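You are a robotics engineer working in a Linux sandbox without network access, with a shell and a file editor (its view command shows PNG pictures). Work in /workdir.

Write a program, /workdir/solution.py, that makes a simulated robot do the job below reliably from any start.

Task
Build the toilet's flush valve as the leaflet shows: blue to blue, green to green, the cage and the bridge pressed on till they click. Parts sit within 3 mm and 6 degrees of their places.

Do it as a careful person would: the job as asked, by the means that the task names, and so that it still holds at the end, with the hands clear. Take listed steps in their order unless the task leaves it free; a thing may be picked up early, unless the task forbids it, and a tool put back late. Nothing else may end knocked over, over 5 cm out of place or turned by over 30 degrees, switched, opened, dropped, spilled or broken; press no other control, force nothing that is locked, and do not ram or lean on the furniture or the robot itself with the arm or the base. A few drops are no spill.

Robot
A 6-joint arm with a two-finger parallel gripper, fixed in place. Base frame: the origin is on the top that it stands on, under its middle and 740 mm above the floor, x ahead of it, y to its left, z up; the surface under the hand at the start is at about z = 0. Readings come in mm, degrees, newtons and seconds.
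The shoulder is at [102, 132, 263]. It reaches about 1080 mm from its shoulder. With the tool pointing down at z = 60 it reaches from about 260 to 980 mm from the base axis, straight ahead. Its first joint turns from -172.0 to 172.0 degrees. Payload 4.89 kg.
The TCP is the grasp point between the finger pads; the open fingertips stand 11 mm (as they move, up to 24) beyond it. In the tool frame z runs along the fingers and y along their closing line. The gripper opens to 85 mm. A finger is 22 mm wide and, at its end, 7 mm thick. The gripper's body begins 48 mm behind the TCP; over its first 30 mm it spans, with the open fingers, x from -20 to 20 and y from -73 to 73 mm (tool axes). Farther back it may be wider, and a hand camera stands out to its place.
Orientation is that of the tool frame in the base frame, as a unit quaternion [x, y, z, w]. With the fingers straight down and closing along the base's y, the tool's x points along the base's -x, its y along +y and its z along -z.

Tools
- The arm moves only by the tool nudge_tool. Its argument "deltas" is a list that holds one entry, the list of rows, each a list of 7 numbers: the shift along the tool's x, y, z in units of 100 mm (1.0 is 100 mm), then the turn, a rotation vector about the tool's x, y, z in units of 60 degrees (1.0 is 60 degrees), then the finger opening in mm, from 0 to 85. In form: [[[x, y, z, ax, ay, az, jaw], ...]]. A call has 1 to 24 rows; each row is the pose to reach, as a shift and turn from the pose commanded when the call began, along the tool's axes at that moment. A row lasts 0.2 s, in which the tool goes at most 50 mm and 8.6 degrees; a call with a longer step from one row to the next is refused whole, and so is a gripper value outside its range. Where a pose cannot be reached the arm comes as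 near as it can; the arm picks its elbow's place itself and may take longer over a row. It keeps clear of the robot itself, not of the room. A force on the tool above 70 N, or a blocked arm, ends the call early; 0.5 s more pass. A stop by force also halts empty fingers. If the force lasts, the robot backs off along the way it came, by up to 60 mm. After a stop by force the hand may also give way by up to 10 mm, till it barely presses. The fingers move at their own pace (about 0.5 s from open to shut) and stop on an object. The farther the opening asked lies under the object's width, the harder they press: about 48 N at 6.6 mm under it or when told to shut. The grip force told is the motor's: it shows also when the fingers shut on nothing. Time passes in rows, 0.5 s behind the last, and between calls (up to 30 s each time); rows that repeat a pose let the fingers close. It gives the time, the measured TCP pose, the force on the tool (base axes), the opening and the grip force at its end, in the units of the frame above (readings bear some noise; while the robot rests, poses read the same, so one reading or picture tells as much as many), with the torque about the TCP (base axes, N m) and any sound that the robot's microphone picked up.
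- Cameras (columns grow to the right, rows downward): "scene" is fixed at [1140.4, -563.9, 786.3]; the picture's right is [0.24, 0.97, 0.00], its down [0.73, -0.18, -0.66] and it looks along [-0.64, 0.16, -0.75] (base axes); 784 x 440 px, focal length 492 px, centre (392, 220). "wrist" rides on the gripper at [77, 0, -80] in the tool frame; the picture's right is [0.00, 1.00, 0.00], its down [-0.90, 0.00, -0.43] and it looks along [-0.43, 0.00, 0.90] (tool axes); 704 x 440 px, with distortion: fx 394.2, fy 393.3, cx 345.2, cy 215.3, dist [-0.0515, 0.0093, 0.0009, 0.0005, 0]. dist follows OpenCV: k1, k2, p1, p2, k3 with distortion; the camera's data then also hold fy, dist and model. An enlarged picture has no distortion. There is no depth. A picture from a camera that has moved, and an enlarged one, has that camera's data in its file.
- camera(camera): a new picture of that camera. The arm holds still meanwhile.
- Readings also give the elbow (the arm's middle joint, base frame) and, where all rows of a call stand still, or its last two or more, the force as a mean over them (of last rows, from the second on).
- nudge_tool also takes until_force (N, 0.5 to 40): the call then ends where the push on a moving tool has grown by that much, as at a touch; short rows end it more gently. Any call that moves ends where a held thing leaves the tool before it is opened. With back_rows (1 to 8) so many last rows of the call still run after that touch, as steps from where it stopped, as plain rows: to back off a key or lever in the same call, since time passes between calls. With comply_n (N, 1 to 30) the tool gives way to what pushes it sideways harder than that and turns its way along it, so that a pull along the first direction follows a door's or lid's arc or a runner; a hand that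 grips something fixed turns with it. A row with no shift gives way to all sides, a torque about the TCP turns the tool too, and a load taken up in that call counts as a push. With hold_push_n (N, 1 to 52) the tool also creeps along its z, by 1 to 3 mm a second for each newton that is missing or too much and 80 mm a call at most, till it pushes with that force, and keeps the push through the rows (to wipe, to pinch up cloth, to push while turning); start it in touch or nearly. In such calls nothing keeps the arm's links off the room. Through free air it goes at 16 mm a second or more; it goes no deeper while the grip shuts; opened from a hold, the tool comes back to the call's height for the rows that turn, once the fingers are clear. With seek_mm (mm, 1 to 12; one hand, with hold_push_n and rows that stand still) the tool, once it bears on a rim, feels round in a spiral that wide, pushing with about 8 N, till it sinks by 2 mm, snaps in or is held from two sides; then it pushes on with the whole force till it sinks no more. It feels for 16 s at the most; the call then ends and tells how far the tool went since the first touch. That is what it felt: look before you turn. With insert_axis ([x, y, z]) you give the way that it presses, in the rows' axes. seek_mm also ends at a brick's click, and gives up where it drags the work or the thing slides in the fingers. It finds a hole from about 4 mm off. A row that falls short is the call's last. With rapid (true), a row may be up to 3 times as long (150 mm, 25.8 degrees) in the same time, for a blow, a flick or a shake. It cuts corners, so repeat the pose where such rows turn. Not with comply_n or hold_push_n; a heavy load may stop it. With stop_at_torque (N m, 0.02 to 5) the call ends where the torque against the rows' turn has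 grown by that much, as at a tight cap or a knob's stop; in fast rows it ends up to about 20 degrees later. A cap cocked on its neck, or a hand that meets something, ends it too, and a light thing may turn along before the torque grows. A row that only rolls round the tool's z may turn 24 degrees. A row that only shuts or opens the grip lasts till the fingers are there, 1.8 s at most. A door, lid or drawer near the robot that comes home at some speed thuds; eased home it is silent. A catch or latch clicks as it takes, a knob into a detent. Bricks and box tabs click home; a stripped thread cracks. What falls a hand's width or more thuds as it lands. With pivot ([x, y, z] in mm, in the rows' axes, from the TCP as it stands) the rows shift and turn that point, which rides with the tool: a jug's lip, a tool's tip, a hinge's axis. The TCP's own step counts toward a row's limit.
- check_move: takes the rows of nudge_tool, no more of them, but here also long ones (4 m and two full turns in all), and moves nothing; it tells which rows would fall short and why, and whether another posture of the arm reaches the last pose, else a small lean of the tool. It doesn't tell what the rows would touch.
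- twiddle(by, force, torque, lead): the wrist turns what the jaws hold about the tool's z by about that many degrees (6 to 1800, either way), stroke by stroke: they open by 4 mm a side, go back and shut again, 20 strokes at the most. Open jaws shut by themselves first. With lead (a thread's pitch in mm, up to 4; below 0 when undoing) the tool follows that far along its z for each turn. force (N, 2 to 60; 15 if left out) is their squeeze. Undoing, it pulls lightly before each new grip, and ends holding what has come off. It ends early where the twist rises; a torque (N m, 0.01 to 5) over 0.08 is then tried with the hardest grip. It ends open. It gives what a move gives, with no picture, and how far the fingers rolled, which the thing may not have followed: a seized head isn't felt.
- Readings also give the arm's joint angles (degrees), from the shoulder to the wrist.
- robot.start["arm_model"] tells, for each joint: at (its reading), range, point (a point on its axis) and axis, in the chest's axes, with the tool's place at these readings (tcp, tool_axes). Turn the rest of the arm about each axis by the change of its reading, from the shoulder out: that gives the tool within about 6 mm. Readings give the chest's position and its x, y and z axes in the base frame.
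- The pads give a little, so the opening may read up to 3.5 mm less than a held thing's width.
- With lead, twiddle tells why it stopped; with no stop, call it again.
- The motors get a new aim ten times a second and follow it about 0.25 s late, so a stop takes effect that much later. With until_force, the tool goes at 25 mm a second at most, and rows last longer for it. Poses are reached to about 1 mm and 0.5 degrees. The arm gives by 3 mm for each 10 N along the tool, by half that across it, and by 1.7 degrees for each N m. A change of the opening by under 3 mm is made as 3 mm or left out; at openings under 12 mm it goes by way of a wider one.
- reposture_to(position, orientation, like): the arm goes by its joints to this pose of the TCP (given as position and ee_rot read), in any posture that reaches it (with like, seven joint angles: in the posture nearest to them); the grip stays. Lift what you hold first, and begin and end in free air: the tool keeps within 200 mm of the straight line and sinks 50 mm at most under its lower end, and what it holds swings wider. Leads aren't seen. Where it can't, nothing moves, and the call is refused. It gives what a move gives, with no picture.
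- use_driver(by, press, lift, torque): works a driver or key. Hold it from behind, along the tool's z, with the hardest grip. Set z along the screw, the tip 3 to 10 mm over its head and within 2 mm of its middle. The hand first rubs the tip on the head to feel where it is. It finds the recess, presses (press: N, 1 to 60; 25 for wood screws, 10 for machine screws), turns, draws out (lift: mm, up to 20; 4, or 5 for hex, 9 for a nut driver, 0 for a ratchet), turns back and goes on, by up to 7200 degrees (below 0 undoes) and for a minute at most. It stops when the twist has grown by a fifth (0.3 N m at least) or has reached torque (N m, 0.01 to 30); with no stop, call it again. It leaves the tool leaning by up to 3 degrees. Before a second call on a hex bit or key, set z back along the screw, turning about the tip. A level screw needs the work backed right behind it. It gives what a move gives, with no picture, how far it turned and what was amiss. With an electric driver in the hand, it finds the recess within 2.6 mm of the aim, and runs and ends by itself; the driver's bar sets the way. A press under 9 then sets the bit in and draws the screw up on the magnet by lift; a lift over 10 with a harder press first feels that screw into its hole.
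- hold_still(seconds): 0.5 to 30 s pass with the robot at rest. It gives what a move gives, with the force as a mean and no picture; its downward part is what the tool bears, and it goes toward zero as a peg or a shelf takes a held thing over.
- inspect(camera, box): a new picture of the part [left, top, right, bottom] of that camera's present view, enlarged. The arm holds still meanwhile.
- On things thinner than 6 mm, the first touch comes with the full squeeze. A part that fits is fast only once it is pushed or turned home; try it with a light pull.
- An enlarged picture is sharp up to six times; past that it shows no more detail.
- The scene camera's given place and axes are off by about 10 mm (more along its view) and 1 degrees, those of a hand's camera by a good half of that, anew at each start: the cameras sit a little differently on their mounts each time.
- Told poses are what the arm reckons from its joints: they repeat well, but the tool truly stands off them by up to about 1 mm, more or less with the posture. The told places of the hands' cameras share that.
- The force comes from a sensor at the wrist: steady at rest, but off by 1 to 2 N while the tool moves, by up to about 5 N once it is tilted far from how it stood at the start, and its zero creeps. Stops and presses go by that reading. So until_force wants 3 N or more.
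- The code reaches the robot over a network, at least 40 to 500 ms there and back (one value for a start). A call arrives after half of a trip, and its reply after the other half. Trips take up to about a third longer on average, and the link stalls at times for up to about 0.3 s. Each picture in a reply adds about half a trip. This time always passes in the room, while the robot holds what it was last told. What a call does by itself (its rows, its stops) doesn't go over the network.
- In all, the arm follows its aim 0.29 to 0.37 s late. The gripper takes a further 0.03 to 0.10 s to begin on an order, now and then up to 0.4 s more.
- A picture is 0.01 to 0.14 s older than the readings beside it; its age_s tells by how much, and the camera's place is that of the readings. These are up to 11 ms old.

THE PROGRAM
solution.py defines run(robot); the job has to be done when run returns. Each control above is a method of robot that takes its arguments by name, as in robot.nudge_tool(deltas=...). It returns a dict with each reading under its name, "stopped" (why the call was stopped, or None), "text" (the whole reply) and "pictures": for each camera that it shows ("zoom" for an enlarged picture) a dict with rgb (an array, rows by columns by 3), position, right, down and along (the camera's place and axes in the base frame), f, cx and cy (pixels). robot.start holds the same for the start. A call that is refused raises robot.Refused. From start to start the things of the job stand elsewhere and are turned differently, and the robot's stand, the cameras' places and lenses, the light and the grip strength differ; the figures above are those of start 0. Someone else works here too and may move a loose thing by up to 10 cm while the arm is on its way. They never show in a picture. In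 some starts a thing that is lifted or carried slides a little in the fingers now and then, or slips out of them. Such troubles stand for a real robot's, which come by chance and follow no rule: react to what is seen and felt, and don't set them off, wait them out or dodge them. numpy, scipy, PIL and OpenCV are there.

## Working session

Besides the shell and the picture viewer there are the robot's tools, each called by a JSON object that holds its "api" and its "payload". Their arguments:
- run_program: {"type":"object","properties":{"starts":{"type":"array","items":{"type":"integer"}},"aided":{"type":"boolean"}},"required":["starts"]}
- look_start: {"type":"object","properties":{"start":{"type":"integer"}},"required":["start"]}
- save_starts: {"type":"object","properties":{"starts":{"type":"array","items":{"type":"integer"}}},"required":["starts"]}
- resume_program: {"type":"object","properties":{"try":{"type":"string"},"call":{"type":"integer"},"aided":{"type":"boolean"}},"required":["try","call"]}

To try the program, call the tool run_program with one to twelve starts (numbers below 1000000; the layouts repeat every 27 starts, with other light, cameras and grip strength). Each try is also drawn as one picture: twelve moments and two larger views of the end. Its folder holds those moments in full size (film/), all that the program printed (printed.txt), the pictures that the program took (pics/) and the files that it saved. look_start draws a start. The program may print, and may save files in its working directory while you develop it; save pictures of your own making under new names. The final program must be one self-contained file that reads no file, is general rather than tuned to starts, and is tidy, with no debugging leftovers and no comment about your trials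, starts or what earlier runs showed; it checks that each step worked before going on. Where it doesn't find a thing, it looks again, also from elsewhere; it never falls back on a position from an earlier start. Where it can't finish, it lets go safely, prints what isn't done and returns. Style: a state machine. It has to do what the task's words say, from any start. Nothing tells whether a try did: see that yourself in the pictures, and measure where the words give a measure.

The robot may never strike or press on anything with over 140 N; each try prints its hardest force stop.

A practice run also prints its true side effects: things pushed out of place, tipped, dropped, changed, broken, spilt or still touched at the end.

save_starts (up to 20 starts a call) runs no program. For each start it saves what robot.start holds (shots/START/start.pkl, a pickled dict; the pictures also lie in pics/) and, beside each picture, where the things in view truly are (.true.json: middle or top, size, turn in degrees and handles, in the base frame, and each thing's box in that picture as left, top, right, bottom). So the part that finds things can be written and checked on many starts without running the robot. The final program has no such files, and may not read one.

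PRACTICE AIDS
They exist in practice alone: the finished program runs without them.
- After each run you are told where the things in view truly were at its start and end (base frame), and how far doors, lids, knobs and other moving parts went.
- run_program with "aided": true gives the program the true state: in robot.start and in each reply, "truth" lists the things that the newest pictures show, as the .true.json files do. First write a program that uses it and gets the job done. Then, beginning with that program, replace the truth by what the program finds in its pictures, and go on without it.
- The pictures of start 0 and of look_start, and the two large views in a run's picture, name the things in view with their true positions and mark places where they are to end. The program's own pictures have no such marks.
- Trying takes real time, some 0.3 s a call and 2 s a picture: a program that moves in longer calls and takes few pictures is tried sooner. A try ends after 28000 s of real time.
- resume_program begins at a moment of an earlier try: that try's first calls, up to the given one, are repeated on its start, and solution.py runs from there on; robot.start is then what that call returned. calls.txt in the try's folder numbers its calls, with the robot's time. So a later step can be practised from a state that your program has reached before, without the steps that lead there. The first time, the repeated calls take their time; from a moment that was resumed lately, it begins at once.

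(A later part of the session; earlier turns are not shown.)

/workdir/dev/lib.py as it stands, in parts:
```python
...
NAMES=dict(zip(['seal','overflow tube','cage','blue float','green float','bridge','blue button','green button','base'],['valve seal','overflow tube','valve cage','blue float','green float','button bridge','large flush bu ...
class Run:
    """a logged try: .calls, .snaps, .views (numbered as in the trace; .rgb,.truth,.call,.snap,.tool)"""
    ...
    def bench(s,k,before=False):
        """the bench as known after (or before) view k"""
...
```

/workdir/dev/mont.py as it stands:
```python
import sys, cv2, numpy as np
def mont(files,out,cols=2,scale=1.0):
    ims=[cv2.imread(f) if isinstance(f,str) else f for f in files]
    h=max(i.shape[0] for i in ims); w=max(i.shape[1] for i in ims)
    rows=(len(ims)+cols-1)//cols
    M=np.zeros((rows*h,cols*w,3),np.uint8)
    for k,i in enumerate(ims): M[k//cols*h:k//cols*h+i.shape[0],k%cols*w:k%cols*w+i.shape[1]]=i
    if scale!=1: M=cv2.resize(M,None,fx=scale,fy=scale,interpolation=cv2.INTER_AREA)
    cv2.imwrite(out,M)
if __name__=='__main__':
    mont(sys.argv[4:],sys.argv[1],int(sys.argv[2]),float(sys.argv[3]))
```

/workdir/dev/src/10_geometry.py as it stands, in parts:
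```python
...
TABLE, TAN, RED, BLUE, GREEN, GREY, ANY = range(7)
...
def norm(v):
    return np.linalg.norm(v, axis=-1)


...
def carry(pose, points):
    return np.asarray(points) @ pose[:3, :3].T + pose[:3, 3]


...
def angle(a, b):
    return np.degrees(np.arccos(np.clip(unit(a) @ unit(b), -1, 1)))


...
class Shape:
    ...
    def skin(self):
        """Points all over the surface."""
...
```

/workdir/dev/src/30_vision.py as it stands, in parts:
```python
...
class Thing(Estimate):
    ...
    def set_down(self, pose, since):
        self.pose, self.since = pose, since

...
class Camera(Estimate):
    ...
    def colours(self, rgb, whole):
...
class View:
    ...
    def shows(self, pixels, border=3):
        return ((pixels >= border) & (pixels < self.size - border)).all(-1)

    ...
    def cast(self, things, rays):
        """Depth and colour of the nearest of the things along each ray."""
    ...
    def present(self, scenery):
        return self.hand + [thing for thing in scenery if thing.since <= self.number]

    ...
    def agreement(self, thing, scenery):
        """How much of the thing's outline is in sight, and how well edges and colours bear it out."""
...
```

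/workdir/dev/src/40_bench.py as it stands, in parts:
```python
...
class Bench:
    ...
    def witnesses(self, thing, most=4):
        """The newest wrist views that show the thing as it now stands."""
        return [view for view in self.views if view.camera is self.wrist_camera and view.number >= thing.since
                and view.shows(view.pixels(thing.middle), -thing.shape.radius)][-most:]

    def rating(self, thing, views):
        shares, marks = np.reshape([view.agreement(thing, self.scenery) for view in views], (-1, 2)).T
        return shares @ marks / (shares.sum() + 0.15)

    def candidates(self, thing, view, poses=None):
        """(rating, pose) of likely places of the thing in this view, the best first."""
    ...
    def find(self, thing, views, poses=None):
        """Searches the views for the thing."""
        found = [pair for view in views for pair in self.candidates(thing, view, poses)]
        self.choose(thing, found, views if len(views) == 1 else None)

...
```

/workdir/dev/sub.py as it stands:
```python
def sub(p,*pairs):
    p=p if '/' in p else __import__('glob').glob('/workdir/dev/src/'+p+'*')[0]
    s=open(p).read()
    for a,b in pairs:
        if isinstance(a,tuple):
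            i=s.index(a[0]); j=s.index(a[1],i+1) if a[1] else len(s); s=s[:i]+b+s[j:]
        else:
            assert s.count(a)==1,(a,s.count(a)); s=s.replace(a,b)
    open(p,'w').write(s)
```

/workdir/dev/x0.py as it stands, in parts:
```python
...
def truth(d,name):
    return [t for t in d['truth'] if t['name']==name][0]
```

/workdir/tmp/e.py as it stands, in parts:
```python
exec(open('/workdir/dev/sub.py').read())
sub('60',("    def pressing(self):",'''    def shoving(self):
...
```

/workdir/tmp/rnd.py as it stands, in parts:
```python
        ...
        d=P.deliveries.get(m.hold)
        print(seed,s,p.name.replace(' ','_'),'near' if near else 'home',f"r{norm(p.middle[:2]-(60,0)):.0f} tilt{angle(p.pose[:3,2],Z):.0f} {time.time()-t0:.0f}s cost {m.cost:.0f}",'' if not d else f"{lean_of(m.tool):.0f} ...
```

```bash
cd /workdir; cat dev/src/30_vision.py; cat dev/lib.py; cat tmp/ts.py
```

```text
# ---------------------------------------------------------------- seeing

class Estimate:
    """A pose, and how far it may be off along and about its own axes."""

    def __init__(self, pose, doubt=(0,) * 6):
        self.pose, self.doubt = pose, doubt


class Thing(Estimate):
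    """A shape at a pose, which it has had since the view with the given number."""

    def __init__(self, shape, pose=None, doubt=(0,) * 6, since=0):
        super().__init__(pose, doubt)
        self.shape, self.since, self.resting, self.perch = shape, since, False, 0

    def set_down(self, pose, since):
        self.pose, self.since = pose, since

    def floor(self, point):
        """The height at which this thing bears what stands at the point."""
        return 0.0

    @property
    def middle(self):
        return carry(self.pose, self.shape.middle)


def sample(image, pixels, how=cv2.INTER_LINEAR):
    pixels = pixels.astype(np.float32)
    return cv2.remap(image, pixels[..., 0], pixels[..., 1], how, borderMode=cv2.BORDER_REPLICATE)


def pose_of(picture):
    axes = np.column_stack([picture[key] for key in ("right", "down", "along")])
    return frame(picture["position"], Rotation.from_matrix(axes).as_rotvec(degrees=True))


class Camera(Estimate):
    """How a camera truly sits against its told pose, and the tint of its pictures."""

    def __init__(self):
        super().__init__(np.eye(4), (8, 8, 8, 1, 1, 1))
        self.tint = 0.07

    def colours(self, rgb, whole):
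        tone = np.log(cv2.GaussianBlur(rgb.astype(np.float32), (0, 0), 0.8) + 12)
        warm, green = tone @ (0.53, 0.32, -0.85), tone @ (-0.85, 1.38, -0.53)
        top = (green > 0.08) & (green < 0.2) & (np.abs(warm) < 0.3)
        if whole and top.mean() > 0.1:
            self.tint = np.median(warm[top])
        warm -= self.tint
        tests = [green < -0.25, green > 0.3, warm < -0.27, green > 0.065, warm > 0.17]
        return np.select(tests, [RED, GREEN, BLUE, TABLE, TAN], GREY).astype(np.uint8)


class View:
    """One picture, with the place from which it was taken."""

    def __init__(self, picture, camera, number, whole=True):
        self.camera, self.number, self.hand = camera, number, []
        self.told, self.slip = pose_of(picture), Estimate(np.eye(4))
        self.f, self.centre = picture["f"], np.array([picture["cx"], picture["cy"]]) - 0.5
        self.size = np.array(picture["rgb"].shape[1::-1])
        self.tone = cv2.GaussianBlur(np.log(picture["rgb"].astype(np.float32) + 25), (0, 0), 0.8)
        self.colours = camera.colours(picture["rgb"], whole)

    @property
    def pose(self):
        return self.told @ self.camera.pose @ self.slip.pose

    def project(self, points):
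        """Pixels of points given in the camera's frame."""
        return points[..., :2] / np.maximum(points[..., 2:], 1) * self.f + self.centre

    def pixels(self, points):
        return self.project(carry(inverse(self.pose), points))

    def shows(self, pixels, border=3):
        return ((pixels >= border) & (pixels < self.size - border)).all(-1)

    def is_near(self, thing):
        return norm(thing.middle - self.pose[:3, 3]) < 480

    def rays(self, pixels):
        flat = (pixels - self.centre) / self.f
        return unit(np.concatenate([flat, np.ones_like(flat[..., :1])], -1)) @ self.pose[:3, :3].T

    def on_level(self, pixels, z):
        """Where the rays through these pixels meet a level plane."""
        eye, rays = self.pose[:3, 3], self.rays(pixels)
        return eye + rays * (z - eye[2]) / np.minimum(rays[..., 2:], -0.05)

    def cast(self, things, rays):
        """Depth and colour of the nearest of the things along each ray."""
        depths, colours = np.full(len(rays), np.inf), np.full(len(rays), -1)
        eye = self.pose[:3, 3]
        for thing in things:
            depth, colour = thing.shape.cast(carry(inverse(thing.pose), eye), rays @ thing.pose[:3, :3])
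            nearer = depth < depths
            depths[nearer], colours[nearer] = depth[nearer], colour[nearer]
        return depths, colours

    def present(self, scenery):
        return self.hand + [thing for thing in scenery if thing.since <= self.number]

    def outline(self, thing, scenery):
        """The thing's edge points that this view can show, and the share of the unhidden ones that they make up."""
        eye = self.pose[:3, 3]
        own_eye = carry(inverse(thing.pose), eye)
        points, tangents = thing.shape.outline(own_eye)
        span, sideways = norm(points - own_eye), np.cross(unit(points - own_eye), tangents)
        depths = [thing.shape.cast(own_eye, unit(points + s * unit(sideways) - own_eye))[0] for s in (-0.15, 0.15)]
        open_ = (np.maximum(*depths) > span - 0.6) & (np.minimum(*depths) > span - 4) & (norm(sideways) > 0.2)
        placed = carry(thing.pose, points)
        seen = np.flatnonzero(open_ & self.shows(self.pixels(placed)))
        others = [other for other in self.present(scenery) if other is not thing]
        seen = seen[self.cast(others, unit(placed[seen] - eye))[0] > span[seen] - 2.5]
        return points[seen], tangents[seen], len(seen) / max(1, open_.sum())

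    def edges(self, pixels, normals, blur):
        """How far along each normal the picture has an edge, and how sure that is."""
        t = spread(-3 * blur, 3 * blur, max(0.5, blur / 6))
        step = t[1] - t[0]
        line, across = pixels[:, None] + t[:, None] * normals[:, None], max(1.0, step) * normals[:, None]
        slope = norm(sample(self.tone, line + across) - sample(self.tone, line - across))
        before, at, after = slope[:, :-2], slope[:, 1:-1], slope[:, 2:]
        offset = t[1:-1] + step * np.clip(0.5 * (before - after) / np.minimum(before - 2 * at + after, -1e-6), -1, 1)
        weight = (at >= before) * (at > after) * np.clip(at - 0.04, 0, 0.4) * np.exp(-0.5 * (offset / blur) ** 2)
        total = weight.sum(1)
        return (weight * offset).sum(1) / (total + 1e-9), total / (total + 0.05)

    def misfit(self, thing, points, tangents, tolerance):
        """Weighted offsets of the outline from the picture's edges, and how they change with both poses."""
        relative = inverse(self.pose) @ thing.pose
        seen = carry(relative, points)
        pixels, scale = self.project(seen), seen[:, 2] / self.f
        normals = unit((self.project(carry(relative, points + 0.1 * tangents)) - pixels)[:, ::-1] * (-1, 1))
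        blur = max(0.9, tolerance / np.median(scale))
        offset, sure = self.edges(pixels, normals, blur)
        slope = np.c_[normals, -(normals * seen[:, :2]).sum(1) / seen[:, 2]]
        own = slope @ relative[:3, :3]
        weight = np.sqrt(sure) / np.maximum(blur * scale, 0.5)
        by_thing = np.c_[own, np.radians(np.cross(points, own))] * weight[:, None]
        by_camera = -np.c_[slope, np.radians(np.cross(seen, slope))] * weight[:, None]
        swell = (own * (points - thing.shape.middle)).sum(1) / thing.shape.radius * weight
        swell /= np.sqrt(swell @ swell + 1 / (0.45 * blur * np.median(scale)) ** 2)
        return offset * scale * weight, by_thing, by_camera, swell, sure.mean()

    def unexplained(self, scenery):
        """The picture's colours, with ANY wherever a known thing accounts for them."""
        pixels = np.stack(np.meshgrid(*(np.arange(2.0, n + 2, 4) for n in self.size)), -1)
        known = self.cast(self.present(scenery), self.rays(pixels.reshape(-1, 2)))[1].reshape(pixels.shape[:2])
        colours = self.colours.copy()
        for colour in (TAN, RED, BLUE, GREEN, GREY, ANY):
            mask = cv2.dilate((known == colour).astype(np.uint8), np.ones((3, 3), np.uint8))
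            mask = cv2.resize(mask, tuple(self.size), interpolation=cv2.INTER_NEAREST) > 0
            colours[mask & ((colours == colour) | (colour == ANY))] = ANY
        return colours

    def match(self, colours, shape, poses, slack):
        """Slides the shape, in each of these poses at one spot, over the colours: (score, pose) where it fits best."""
        middle = carry(inverse(self.pose) @ poses[0], shape.middle)
        centre, cell = self.project(middle), shape.radius / 16 * self.f * norm(middle) / middle[2] ** 2

        def grid(cells, parts):
            steps = (np.arange((2 * cells + 1) * parts) + 0.5) / parts - cells - 0.5
            return centre + cell * np.stack(np.meshgrid(steps, steps), -1)

        fine = grid(19 + slack, 3)
        seen = np.where(self.shows(fine, 0), sample(colours, fine, cv2.INTER_NEAREST), ANY)
        layers = np.dstack([LIKENESS[colour, seen] for colour in shape.colours] + [seen != ANY]).astype(np.float32)
        layers = cv2.resize(layers, None, fx=1 / 3, fy=1 / 3, interpolation=cv2.INTER_AREA)
        rays, found = self.rays(grid(19, 1).reshape(-1, 2)), []
        for pose in poses:
            stencil = self.cast([Thing(shape, pose)], rays)[1].reshape(39, 39)
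            inside = np.dstack([stencil == colour for colour in shape.colours]).astype(np.float32)
            rim = (cv2.dilate((stencil >= 0).astype(np.uint8), np.ones((5, 5), np.uint8)) > 0) & (stencil < 0)
            inside *= np.where(np.array(shape.colours) == GREY, 1, 3)
            inside /= inside.sum() + 1e-6
            around = rim / (rim.sum() + 1e-6) - (stencil == ANY) / ((stencil >= 0).sum() + 1e-6) / 2
            kernel = np.dstack([2 * inside - around[..., None], -inside.sum(2)]).astype(np.float32)
            _, score, _, at = cv2.minMaxLoc(cv2.matchTemplate(layers, kernel, cv2.TM_CCORR))
            at = centre + cell * (np.array(at) - slack)
            here = carry(pose, shape.middle)
            found.append((score, frame(self.on_level(at, here[2]) - here) @ pose))
        return found

    def on_table(self, points):
        """Whether the foot of each point lies within the table's outline in this picture."""
        pixels = self.pixels(np.reshape(points, (-1, np.shape(points)[-2], 3)) * (1, 1, 0))
        return ((sample(self.table, pixels, cv2.INTER_NEAREST) > 0) & self.shows(pixels)).reshape(np.shape(points)[:-1])

    @cached_property
    def table(self):
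        mask = cv2.morphologyEx((self.colours == TABLE).astype(np.uint8), cv2.MORPH_OPEN, np.ones((7, 7), np.uint8))
        _, labels, stats, _ = cv2.connectedComponentsWithStats(mask)
        if len(stats) < 2 or self.hand:
            return np.ones_like(mask)
        main = np.isin(labels, 1 + np.flatnonzero(stats[1:, 4] > 0.25 * stats[1:, 4].max())).astype(np.uint8)
        return cv2.fillConvexPoly(np.zeros_like(mask), cv2.convexHull(cv2.findNonZero(main)), 1)

    def patches(self, colours, shape):
        """The middles of patches on the table that have the shape's colours and about its size."""
        cell = shape.radius / 5
        spots = np.stack(np.meshgrid(np.arange(-500, 1150, cell), np.arange(-1150, 1150, cell), [15]), -1)[:, :, 0]
        pixels = self.pixels(spots)
        within = self.on_table(spots)

        def cover(wanted, reach):
            mask = cv2.blur(np.isin(colours, wanted).astype(np.float32), (3, 3))
            return cv2.GaussianBlur(sample(mask, pixels) * self.shows(pixels), (0, 0), reach)

        strength = (cover(shape.colours, 2) - 0.8 * cover(shape.colours, 6)) * within
        if len(shape.colours) > 1:
            strength *= cover(shape.colours[:-1], 4) > 0.002
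        found = []
        while len(found) < 7 and strength.max() > 0.03:
            found.append(spots[np.unravel_index(strength.argmax(), strength.shape)])
            strength[norm(spots - found[-1]) < shape.radius] = 0
        return found

    def guesses(self, shape, rests, scenery):
        """Resting poses in which the shape would account for unexplained colours: the likeliest, and one for each patch."""
        colours, found, leaders = self.unexplained(scenery), [], []
        for spot in self.patches(colours, shape):
            here = []
            for rest in rests:
                middle = carry(rest, shape.middle)
                place = self.on_level(self.pixels(spot), middle[2] + floor_at(spot, scenery))
                yaws = [0] if abs(rest[2, 2]) > 0.99 and not shape.boxes else range(0, 360, 15)
                poses = [frame(place, yaw * Z) @ frame(-middle) @ rest for yaw in yaws]
                here += sorted(self.match(colours, shape, poses, 14), key=first, reverse=True)[:2]
            found, leaders = found + here, leaders + [max(here, key=first)]
        turned = []
        for _, pose in sorted(found, key=first, reverse=True)[:24]:
            middle = carry(pose, shape.middle)
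            poses = [turned_about(middle, turn * Z) @ pose for turn in (0, -5, 5, -10, 10)]
            turned.append(max(self.match(colours, shape, poses, 4), key=first))
        distinct, least = [], max([0.3] + [score for score, _ in turned]) - 0.5
        for options, floor, most in ((turned, least, 10), (leaders, -0.1, 15)):
            for score, pose in sorted(options, key=first, reverse=True):
                new = not any(alike(shape, pose, other, shape.radius / 10, 8) for other in distinct)
                distinct += [pose] * (new and score > floor and len(distinct) < most)
        return distinct

    def agreement(self, thing, scenery):
        """How much of the thing's outline is in sight, and how well edges and colours bear it out."""
        points, tangents, share = self.outline(thing, scenery)
        if len(points) <= 8:
            return 0.0, 0.0
        pixels = self.pixels(carry(thing.pose, thing.shape.skin[::1 + len(thing.shape.skin) // 500]))
        pixels = np.vstack([pixels, pixels + 0.5 * (pixels - pixels.mean(0))])
        pixels = pixels[self.shows(pixels)]
        rays, seen = self.rays(pixels), self.colours[tuple(np.round(pixels).astype(int).T[::-1])]
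        depth, expected = self.cast([thing], rays)
        behind, known = self.cast([other for other in self.present(scenery) if other is not thing], rays)
        weight = (depth < behind + 2) * (expected >= 0) * np.where(expected < GREY, 3, expected == GREY)
        colour = (weight @ LIKENESS[expected, seen] + 1) / (weight.sum() + 1)
        beside = (expected < 0) & (known != seen) & (known != ANY)
        spill = (beside & np.isin(seen, thing.shape.colours) & np.isin(seen, (RED, BLUE, GREEN))).sum() / (beside.sum() + 1)
        return share, self.misfit(thing, points, tangents, 0.3)[-1] * (0.5 + 0.5 * colour) * min(1, 1.15 - spill)


def first(pair):
    return pair[0]


def alike(shape, a, b, shift, turn):
    """Whether two poses of a shape differ by less than this; a roll about its axis doesn't count for a round one."""
    off = norm(turn_of(inverse(a) @ b)) if shape.boxes else angle(a[:3, 2], b[:3, 2])
    return off < turn and norm(carry(a, shape.middle) - carry(b, shape.middle)) < shift


def floor_at(point, scenery):
    return max([0.0] + [thing.floor(point) for thing in scenery])


def rests_of(shape, tilts):
    """The shape's poses on the floor in each of these tilts."""
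    return [frame(-carry(frame(turn=tilt), shape.skin)[:, 2].min() * Z, tilt) for tilt in tilts]


def adjust(things, views, scenery, tolerances, cameras=(), fixed=()):
    """Shifts the things, and the cameras if given, until their outlines lie on the edges in all views."""
    for view in views:
        view.slip.pose = np.eye(4)
        view.slip.doubt = np.repeat((0.3, 0.05), 3) * (1 if cameras or view is not views[-1] else 0.2)
    loose = [*things, *cameras, *(view.slip for view in views)]
    slots = {estimate: np.arange(6) + 6 * i for i, estimate in enumerate(loose)}
    firmness = 1 / (np.concatenate([np.multiply(each.doubt, each not in fixed) for each in loose]) + 1e-4) ** 2
    drift = np.zeros(len(firmness))
    for i, tolerance in enumerate(tolerances):
        if i % 4 == 0:
            outlines = [(view, thing, *view.outline(thing, scenery)[:2]) for view in views for thing in things
                        if thing.since <= view.number]
        normal, pull = np.diag(firmness), -firmness * drift
        for view, thing, points, tangents in outlines:
            if len(points) > 8:
                offset, by_thing, by_camera, swell, _ = view.misfit(thing, points, tangents, tolerance)
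                movers = [view.slip] + [view.camera] * (view.camera in cameras)
                columns = np.hstack([by_thing] + [by_camera] * len(movers))
                slot = np.concatenate([slots[estimate] for estimate in [thing] + movers])
                telling = columns - np.outer(swell, swell @ columns)
                normal[np.ix_(slot, slot)] += telling.T @ columns
                pull[slot] += telling.T @ offset
        for thing in things:
            if thing.resting:
                up = thing.pose[2, :3]
                foot = thing.shape.skin[np.argmin(thing.shape.skin @ up)]
                spot = carry(thing.pose, foot)
                above = spot[2] - floor_at(spot, scenery)
                if not 0 < above < thing.perch:
                    row = np.r_[up, np.radians(np.cross(foot, up))] / 2
                    normal[np.ix_(slots[thing], slots[thing])] += np.outer(row, row)
                    pull[slots[thing]] += row * (np.clip(above, 0, thing.perch) - above) / 2
        step = np.linalg.solve(normal, pull)
        drift += step
        for estimate, slot in slots.items():
            estimate.pose = estimate.pose @ frame(*step[slot].reshape(2, 3))


import sys,pickle,glob,time; sys.path.insert(0,'/workdir/dev')
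for _f in sorted(glob.glob('/workdir/dev/src/*.py')): exec(compile(open(_f).read(),_f,'exec'))
from mont import mont
np.set_printoptions(precision=2,suppress=True,linewidth=200)
SETS=(0,1,2,3,4,6,8,10,11,13,16,18)
def load(f):
    L=[p for p in pickle.load(open(f,'rb')) if 'rgb' in p]; T={}
    for p in L[::-1]:
        for t in p.get('truth') or []: T[t['name']]=t
    return L,T
def draw(v,things,rgb,k=1,scenery=(),col=(0,0,255)):
    im=cv2.resize(rgb[:,:,::-1],None,fx=k,fy=k,interpolation=cv2.INTER_CUBIC)
    for t in things:
        P,_,_=v.outline(t,list(scenery))
        for p in v.pixels(carry(t.pose,P)): cv2.circle(im,tuple((((p+.5)*k-.5)*16).astype(int)),13,col,-1,cv2.LINE_AA,4)
    return im
def snap(v,t,mm=16):
    P,Tn,_=v.outline(t,[]); rel=inverse(v.pose)@t.pose; q=carry(rel,P); px=v.project(q); n=unit((v.project(carry(rel,P+.1*Tn))-px)[:,::-1]*(-1,1)); k=v.f/np.median(q[:,2])
    im=cv2.GaussianBlur(v.tone,(0,0),max(1,.4*k)); gx=cv2.Sobel(im,-1,1,0); gy=cv2.Sobel(im,-1,0,1); best=(-1,0,0); g=np.arange(-mm,mm+.1,.8)
    for dx in g:
        q=px[None]+np.stack([dx+0*g,g],1)[:,None]*k
        s=np.minimum(norm(sample(gx,q)*n[None,:,:1]+sample(gy,q)*n[None,:,1:]),.5).mean(1); j=s.argmax()
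        if s[j]>best[0]: best=(s[j],dx,g[j])
    return np.array([best[1],best[2],0])
def calibrated(s):
    L,T=load(f'/workdir/runs/008_start{s}/log.pkl'); cam,sc=Camera(),Camera(); V={p['name']:View(p,sc if 'scene' in p['name'] else cam,0,not p['name'].endswith('z')) for p in L}
    for p in L: V[p['name']].rgb=p['rgb']; V[p['name']].jaw=p['grip']
    cam.pose,sc.pose,B=pickle.load(open('/workdir/tmp/cal.pkl','rb'))[s]
    return V,T,Thing(base_shape(),B)
def ortho(v,pose,hx,hy,k,step=20):
    x,y=np.meshgrid(np.arange(-hx,hx,1/k),np.arange(hy,-hy,-1/k)); im=sample(v.rgb,v.pixels(carry(pose,np.dstack([x,y,0*x]))),cv2.INTER_CUBIC)[:,:,::-1].copy()
    for a in range(-300,301,step):
        for b in range(-300,301,step): cv2.circle(im,(int((a+hx)*k),int((hy-b)*k)),2 if a and b else 3,(0,0,255),-1)
    return im
def fitdims(model,x0,sig,spans,dsig=3.):
    """model(dict)->list of (view,Thing); outlines must keep their point count"""
    keys=list(x0); x=np.array([x0[k] for k in keys],float); xi=x.copy(); s=np.array([sig.get(k,dsig) for k in keys],float)
    for sp in spans:
        obs=[]
        for v,t in model(dict(zip(keys,x))):
            eye=carry(inverse(t.pose),v.pose[:3,3]); A,_=t.shape.outline(eye); P,Tn,_=v.outline(t,getattr(t,'scenery',[]))
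            if len(P)<5: obs.append(None); continue
            from scipy.spatial import cKDTree
            idx=cKDTree(A).query(P)[1]; W=carry(t.pose,P); px=v.pixels(W); n=unit((v.pixels(carry(t.pose,P+.1*Tn))-px)[:,::-1]*(-1,1)); mm=np.median(norm(W-v.pose[:3,3]))/v.f
            o,w=v.edges(px,n,max(.9,sp/mm)); obs.append((idx,px,n,o*mm,w/max(sp,mm,.5)**2,mm,len(A)))
        J=[]
        for i in range(len(x)):
            y=x.copy(); y[i]+=1e-3; col=[]
            for (v,t),o in zip(model(dict(zip(keys,y))),obs):
                if o is None: continue
                A,_=t.shape.outline(carry(inverse(t.pose),v.pose[:3,3]))
                col.append(((v.pixels(carry(t.pose,A[o[0]]))-o[1])*o[2]).sum(1)*o[5]/1e-3 if len(A)==o[6] else 0*o[3])
            J.append(np.concatenate(col))
        J=np.array(J).T; r=np.concatenate([o[3] for o in obs if o]); w=np.concatenate([o[4] for o in obs if o])
        x=x+np.linalg.solve(J.T@(J*w[:,None])+np.diag(1/s**2),J.T@(w*r)-(x-xi)/s**2)
    return dict(zip(keys,x))
def show(d): print({k:round(float(v),2) for k,v in d.items() if k[0]!='_'})
NAMES=dict(zip(['seal','overflow tube','cage','blue float','green float','bridge','blue button','green button','base'],['valve seal','overflow tube','valve cage','blue float','green float','button bridge','large flush button','small flush button','flush valve base']))
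class Run:
    """a logged try: .calls, .snaps, .views (numbered as in the trace; .rgb,.truth,.call,.snap,.tool)"""
    def __init__(s,name):
        d=glob.glob(f'/workdir/runs/*{name}')[0] if '/' not in name else name; s.dir=d
        s.calls,s.snaps=pickle.load(open(d+'/log.pkl','rb')); s.cam,s.scam=Camera(),Camera(); s.views=[]; T={}; w=85
        first_call=max([x['call'] for x in s.snaps if x['state']=='survey'])
        start=max(i for i,c in enumerate(s.calls) if c[0]=='camera' and i<=first_call)
        for i,(n,kw,r) in enumerate(s.calls):
            if isinstance(r,str): continue
            w=r.get('grip_width',w); T=dict(T,**{t['name']:t for t in r.get('truth') or []})
            if n in('inspect','camera') and i>=start:
                p=dict(list(r['pictures'].values())[0]); p['rgb']=cv2.imdecode(p['rgb'],1)
                v=View(p,s.cam if n=='inspect' else s.scam,len(s.views)); v.rgb,v.truth,v.call,v.pic=p['rgb'],T,i,p
                v.snap=next((x for x in s.snaps if x['call']>=i),s.snaps[-1])
                if n=='inspect': v.tool=v.told@inverse(CAMERA); v.hand=[Thing(hand_shape(round(w)),v.tool)]
                s.views.append(v)
        s.cam.pose,s.scam.pose=s.snaps[-1]['cam'],s.snaps[-1]['scam']
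    def bench(s,k,before=False):
        """the bench as known after (or before) view k"""
        x=s.views[k].snap
        if before: x=[y for y in s.snaps if y['call']<s.views[k].call][-1]
        b=Bench(); b.wrist_camera,b.scene_camera,b.views,b.settled=s.cam,s.scam,s.views[:k+1],True
        for p in list(b.parts):
            if p.name in x['parts']: p.pose=x['parts'][p.name]
            else: b.join(p)
        b.base.pose,b.leaflet.pose=x['base'],x['leaflet']
        for t,P in zip(b.trays,x['trays']):
            t.pose=P
            if P is not None:
                t.shape=max([(b.rating(Thing(h(Shape()),P),[v for v in s.views[:6] if v.hand]),h) for h in (with_body_holders,with_top_holders)],key=first)[1](tray_shape())
        return b
    def moves(s,a,b):
        for i in range(a,b+1):
            n,kw,r=s.calls[i]
            if n=='nudge_tool' and not isinstance(r,str): print(i,r['time_s'],len(kw['deltas'][0]),'jaw',kw['deltas'][0][-1][-1],r['position'],r['ft_force'],'w',r['grip_width'],r['grip_force'],str(r['stopped'])[:30],r.get('heard'))
def crop(v,things,c,r=80,k=3,scenery=(),size=400):
    im=draw(v,things,v.rgb,k,scenery); r=int(r*k); x,y=(v.pixels(np.array(c,float))*k).astype(int)
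    im=cv2.copyMakeBorder(im,r,r,r,r,cv2.BORDER_CONSTANT); return cv2.resize(im[max(y,0):y+2*r,max(x,0):x+2*r],(size,size),interpolation=cv2.INTER_AREA)
PARTS=None
def light_bench(s):
    global PARTS
    V,cam,scam,base,leaf,trays,poses=pickle.load(open(f'/workdir/tmp/lb{s}.pkl','rb')); b=Bench(); b.wrist_camera.pose,b.scene_camera.pose,b.base.pose,b.leaflet.pose,b.settled=cam,scam,base,leaf,True
    PARTS=PARTS or b.parts; b.parts=list(PARTS)
    for k,d in enumerate(V):
        v=View.__new__(View); vars(v).update(d,camera=b.wrist_camera if d['wrist'] else b.scene_camera,number=k,hand=[],slip=Estimate(np.eye(4))); b.views.append(v)
    for t,(P,body) in zip(b.trays,trays): t.pose,t.shape=P,(with_body_holders if body else with_top_holders)(tray_shape())
    for p,P in zip(b.parts,poses): p.set_down(P,0)
    return b
exec(open('/workdir/dev/lib.py').read())
for d in sorted(glob.glob(f'runs/{sys.argv[1]}_start*')):
    c,sn=pickle.load(open(d+'/log.pkl','rb')); x=[x for x in sn if x['state']=='take_stock']
    if not x: print(d,'no stock'); continue
    x=x[-1]; T={}
    for n,kw,r in c[:x['call']+1]:
        if not isinstance(r,str): T.update({t['name']:t for t in r.get('truth') or []})
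    out=[]
    for p in valve_parts():
        t=T.get(NAMES[p.name]); P=x['parts'][p.name]
        if P is None: out.append(p.name+' none')
        elif t:
            e=carry(P,p.shape.middle)-t['centre']; a=angle(P[:3,2],Z)
            if norm(e)>3 or abs(min(a,180-a)-min(t['tilt'],180-t['tilt']))>6: out.append(f"{p.name} {np.round(e)} t{a:.0f}/{t['tilt']}")
    print(d[9:],out)
```

```bash
cd /workdir; python3 tmp/ts.py 017; cat dev/src/20_models.py | sed -n 1,200p | grep -n "seal_shape" -A12
```

```text
start12 ['seal none']
start14 ['seal none']
start15 ['seal none']
start17 ['seal none']
start18 []
start19 ['seal none']
start28 ['seal none']
start34 ['seal none']
start40 ['seal none']
start43 ['seal none']
start5 ['seal none']
start9 ['seal none']
23:def seal_shape():
24-    return Shape().turned(RED, [(15, 0), (24, 0), (24, 9), (15, 9), (15, 0)])
25-
26-
27-def tube_shape():
28-    shape = Shape().turned(GREY, [(0, 0), (9, 0), (9, 13)])
29-    shape.turned(GREY, [(9, 13), (23, 13), (23, 17), (12, 17)])
30-    return shape.turned(GREY, [(12, 17), (12, 75), (11, 76), (9.3, 76), (9.3, 17), (0, 17)])
31-
32-
33-def cage_shape():
34-    shape = Shape().turned(GREY, [(25.5, 12), (25.5, 0), (28.5, 0), (28.5, 12)]).turned(ANY, [(28.5, 12), (28.5, 42)])
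35-    return shape.turned(GREY, [(28.5, 42), (28.5, 86), (12.7, 86), (12.7, 82), (25.5, 82), (25.5, 42)])
```

```bash
cd /workdir; cat > tmp/sp.py <<'E'
exec(open('/workdir/dev/lib.py').read())
R=Run(sys.argv[1]); k=int(sys.argv[2]); b=R.bench(k); v=R.views[k]; p=[p for p in b.parts if p.name==sys.argv[3]][0]
t=v.truth[NAMES[p.name]]; print(t['centre'],t['tilt'])
c=b.candidates(p,v)
for r,P in c[:5]: print(round(r,2),carry(P,p.shape.middle),angle(P[:3,2],Z))
p.pose=min(c,key=lambda q:norm(carry(q[1],p.shape.middle)-t['centre']))[1]
print(v.agreement(p,b.scenery))
thing=p; self=v; scenery=b.scenery
pixels = self.pixels(carry(thing.pose, thing.shape.skin[::1 + len(thing.shape.skin) // 500]))
pixels = np.vstack([pixels, pixels + 0.5 * (pixels - pixels.mean(0))])
pixels = pixels[self.shows(pixels)]
rays, seen = self.rays(pixels), self.colours[tuple(np.round(pixels).astype(int).T[::-1])]
depth, expected = self.cast([thing], rays)
behind, known = self.cast([other for other in self.present(scenery) if other is not thing], rays)
beside = (expected < 0) & (known != seen) & (known != ANY)
print(len(pixels),(expected<0).sum(),beside.sum(),np.bincount(seen[beside]),RED,GREY)
im=v.rgb[:,:,::-1].copy(); im=cv2.resize(im,None,fx=4,fy=4,interpolation=cv2.INTER_CUBIC)
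for q,s in zip(pixels[beside],seen[beside]): cv2.circle(im,tuple(((q+.5)*4).astype(int)),2,(0,255,255) if s in thing.shape.colours else (255,0,0),-1)
x,y=(pixels.mean(0)*4).astype(int); cv2.imwrite('tmp/o.png',im[max(0,y-250):y+250,max(0,x-250):x+250])
E
python3 tmp/sp.py 017_start5 5 seal; python3 tmp/sp.py 017_start5 4 seal
```

```text
[269.0, -382.0, 9.0] 0
0.15 [ 270.47 -382.2     9.03] 2.0102934559287693
0.15 [ 270.54 -382.2     9.2 ] 2.07673041467591
0.15 [ 270.5  -382.19    9.1 ] 2.036333685542415
0.05 [ 271.77 -399.52   27.89] 90.99211511487066
0.05 [ 292.97 -395.67   28.12] 96.61489633229301
(np.float64(0.9140625), np.float64(0.1754678584677217))
526 208 14 [ 0  0 14] 2 5
[269.0, -382.0, 9.0] 0Traceback (most recent call last):
  File "/workdir/tmp/sp.py", line 6, in <module>
    p.pose=min(c,key=lambda q:norm(carry(q[1],p.shape.middle)-t['centre']))[1]
           ~~~^^^^^^^^^^^^^^^^^^^^^^^^^^^^^^^^^^^^^^^^^^^^^^^^^^^^^^^^^^^^^
ValueError: min() iterable argument is empty
```

```bash
cd /workdir; python3 - <<'E'
exec(open('/workdir/dev/sub.py').read())
sub('30',('''        beside = (expected < 0) & (known != seen) & (known != ANY)
        spill = (beside & np.isin(seen, thing.shape.colours) & np.isin(seen, (RED, BLUE, GREEN))).sum() / (beside.sum() + 1)
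''','''        stray = np.isin(seen, thing.shape.colours) & np.isin(seen, (RED, BLUE, GREEN)) & (known != seen) & (known != ANY)
        spill = stray[expected < 0].sum() / ((expected < 0).sum() + 1)
'''))
E
cat > tmp/stock.py <<'E'
exec(open('/workdir/dev/lib.py').read())
# offline repeat of take_stock's part search
for d in sys.argv[1:]:
    R=Run(d); x=[x for x in R.snaps if x['state']=='take_stock'][-1]; k=max(v.number for v in R.views if v.call<=x['call'])
    b=R.bench(k); T=R.views[k].truth; t0=time.time()
    for p in b.parts: p.set_down(None,0)
    for part in sorted(b.parts, key=lambda part: (GREY in part.shape.colours, -part.height)): b.find(part,b.views[-3:])
    out=[]; low=[]
    for p in b.parts:
        t=T.get(NAMES[p.name]); P=p.pose
        if P is None: out.append(p.name+' none'); continue
        low.append(round(b.rating(p,b.witnesses(p)),2))
        if t:
            e=carry(P,p.shape.middle)-t['centre']; a=angle(P[:3,2],Z)
            if norm(e)>3 or abs(min(a,180-a)-min(t['tilt'],180-t['tilt']))>6: out.append(f"{p.name} {np.round(e)} t{a:.0f}/{t['tilt']}")
    print(d,out,*low,f'{time.time()-t0:.0f}s',flush=True); del R,b
E
(python3 tmp/stock.py $(for s in 5 9 12 14 15 17 18 19 40 34 28 43; do echo 017_start$s; done) > tmp/a.txt 2>&1 &) ; python3 tmp/stock.py $(for s in 0 1 2 3 4 6 7 8 10 11 13 16; do echo 016_start$s; done) 2>&1; sleep 20; cat tmp/a.txt
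```

```text
016_start0 [] 0.81 0.7 0.68 0.75 0.77 0.72 0.62 0.67 16s
016_start1 ['green button [ 1. -1.  4.] t5/0'] 0.76 0.61 0.57 0.69 0.66 0.63 0.59 0.5 12s
016_start2 [] 0.79 0.67 0.64 0.74 0.73 0.7 0.63 0.64 17s
016_start3 [] 0.79 0.71 0.69 0.72 0.72 0.7 0.59 0.58 12s
016_start4 ['blue button none'] 0.78 0.67 0.62 0.69 0.67 0.65 0.54 16s
016_start6 ['blue button [0. 2. 4.] t0/0'] 0.77 0.67 0.67 0.74 0.74 0.64 0.63 0.64 13s
016_start7 [] 0.79 0.69 0.62 0.74 0.77 0.67 0.65 0.66 15s
016_start8 [] 0.74 0.6 0.61 0.7 0.66 0.61 0.58 0.54 19s
016_start10 [] 0.76 0.6 0.59 0.69 0.75 0.62 0.62 0.62 18s
016_start11 [] 0.78 0.65 0.69 0.75 0.74 0.66 0.66 0.6 17s
016_start13 [] 0.77 0.67 0.62 0.7 0.71 0.65 0.61 0.62 13s
016_start16 [] 0.79 0.66 0.64 0.71 0.72 0.67 0.65 0.63 18s
017_start5 [] 0.76 0.65 0.62 0.7 0.71 0.59 0.55 0.6 17s
017_start9 [] 0.75 0.66 0.62 0.69 0.68 0.7 0.56 0.55 20s
017_start12 [] 0.78 0.67 0.67 0.73 0.73 0.64 0.59 0.65 15s
017_start14 [] 0.76 0.61 0.61 0.7 0.75 0.68 0.69 0.68 16s
017_start15 [] 0.72 0.62 0.54 0.65 0.63 0.6 0.52 0.59 16s
017_start17 [] 0.74 0.57 0.59 0.69 0.67 0.61 0.58 0.55 17s
017_start18 [] 0.77 0.63 0.62 0.71 0.73 0.72 0.64 0.65 13s
017_start19 [] 0.79 0.67 0.67 0.76 0.75 0.71 0.65 0.64 16s
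017_start40 [] 0.78 0.7 0.66 0.75 0.76 0.67 0.67 0.68 14s
017_start34 ['bridge [-3.  0.  6.] t8/7'] 0.8 0.7 0.64 0.73 0.73 0.52 0.64 0.65 13s
017_start28 [] 0.79 0.59 0.63 0.69 0.73 0.66 0.65 0.6 17s
017_start43 [] 0.78 0.68 0.66 0.74 0.76 0.62 0.62 0.65 15s
```

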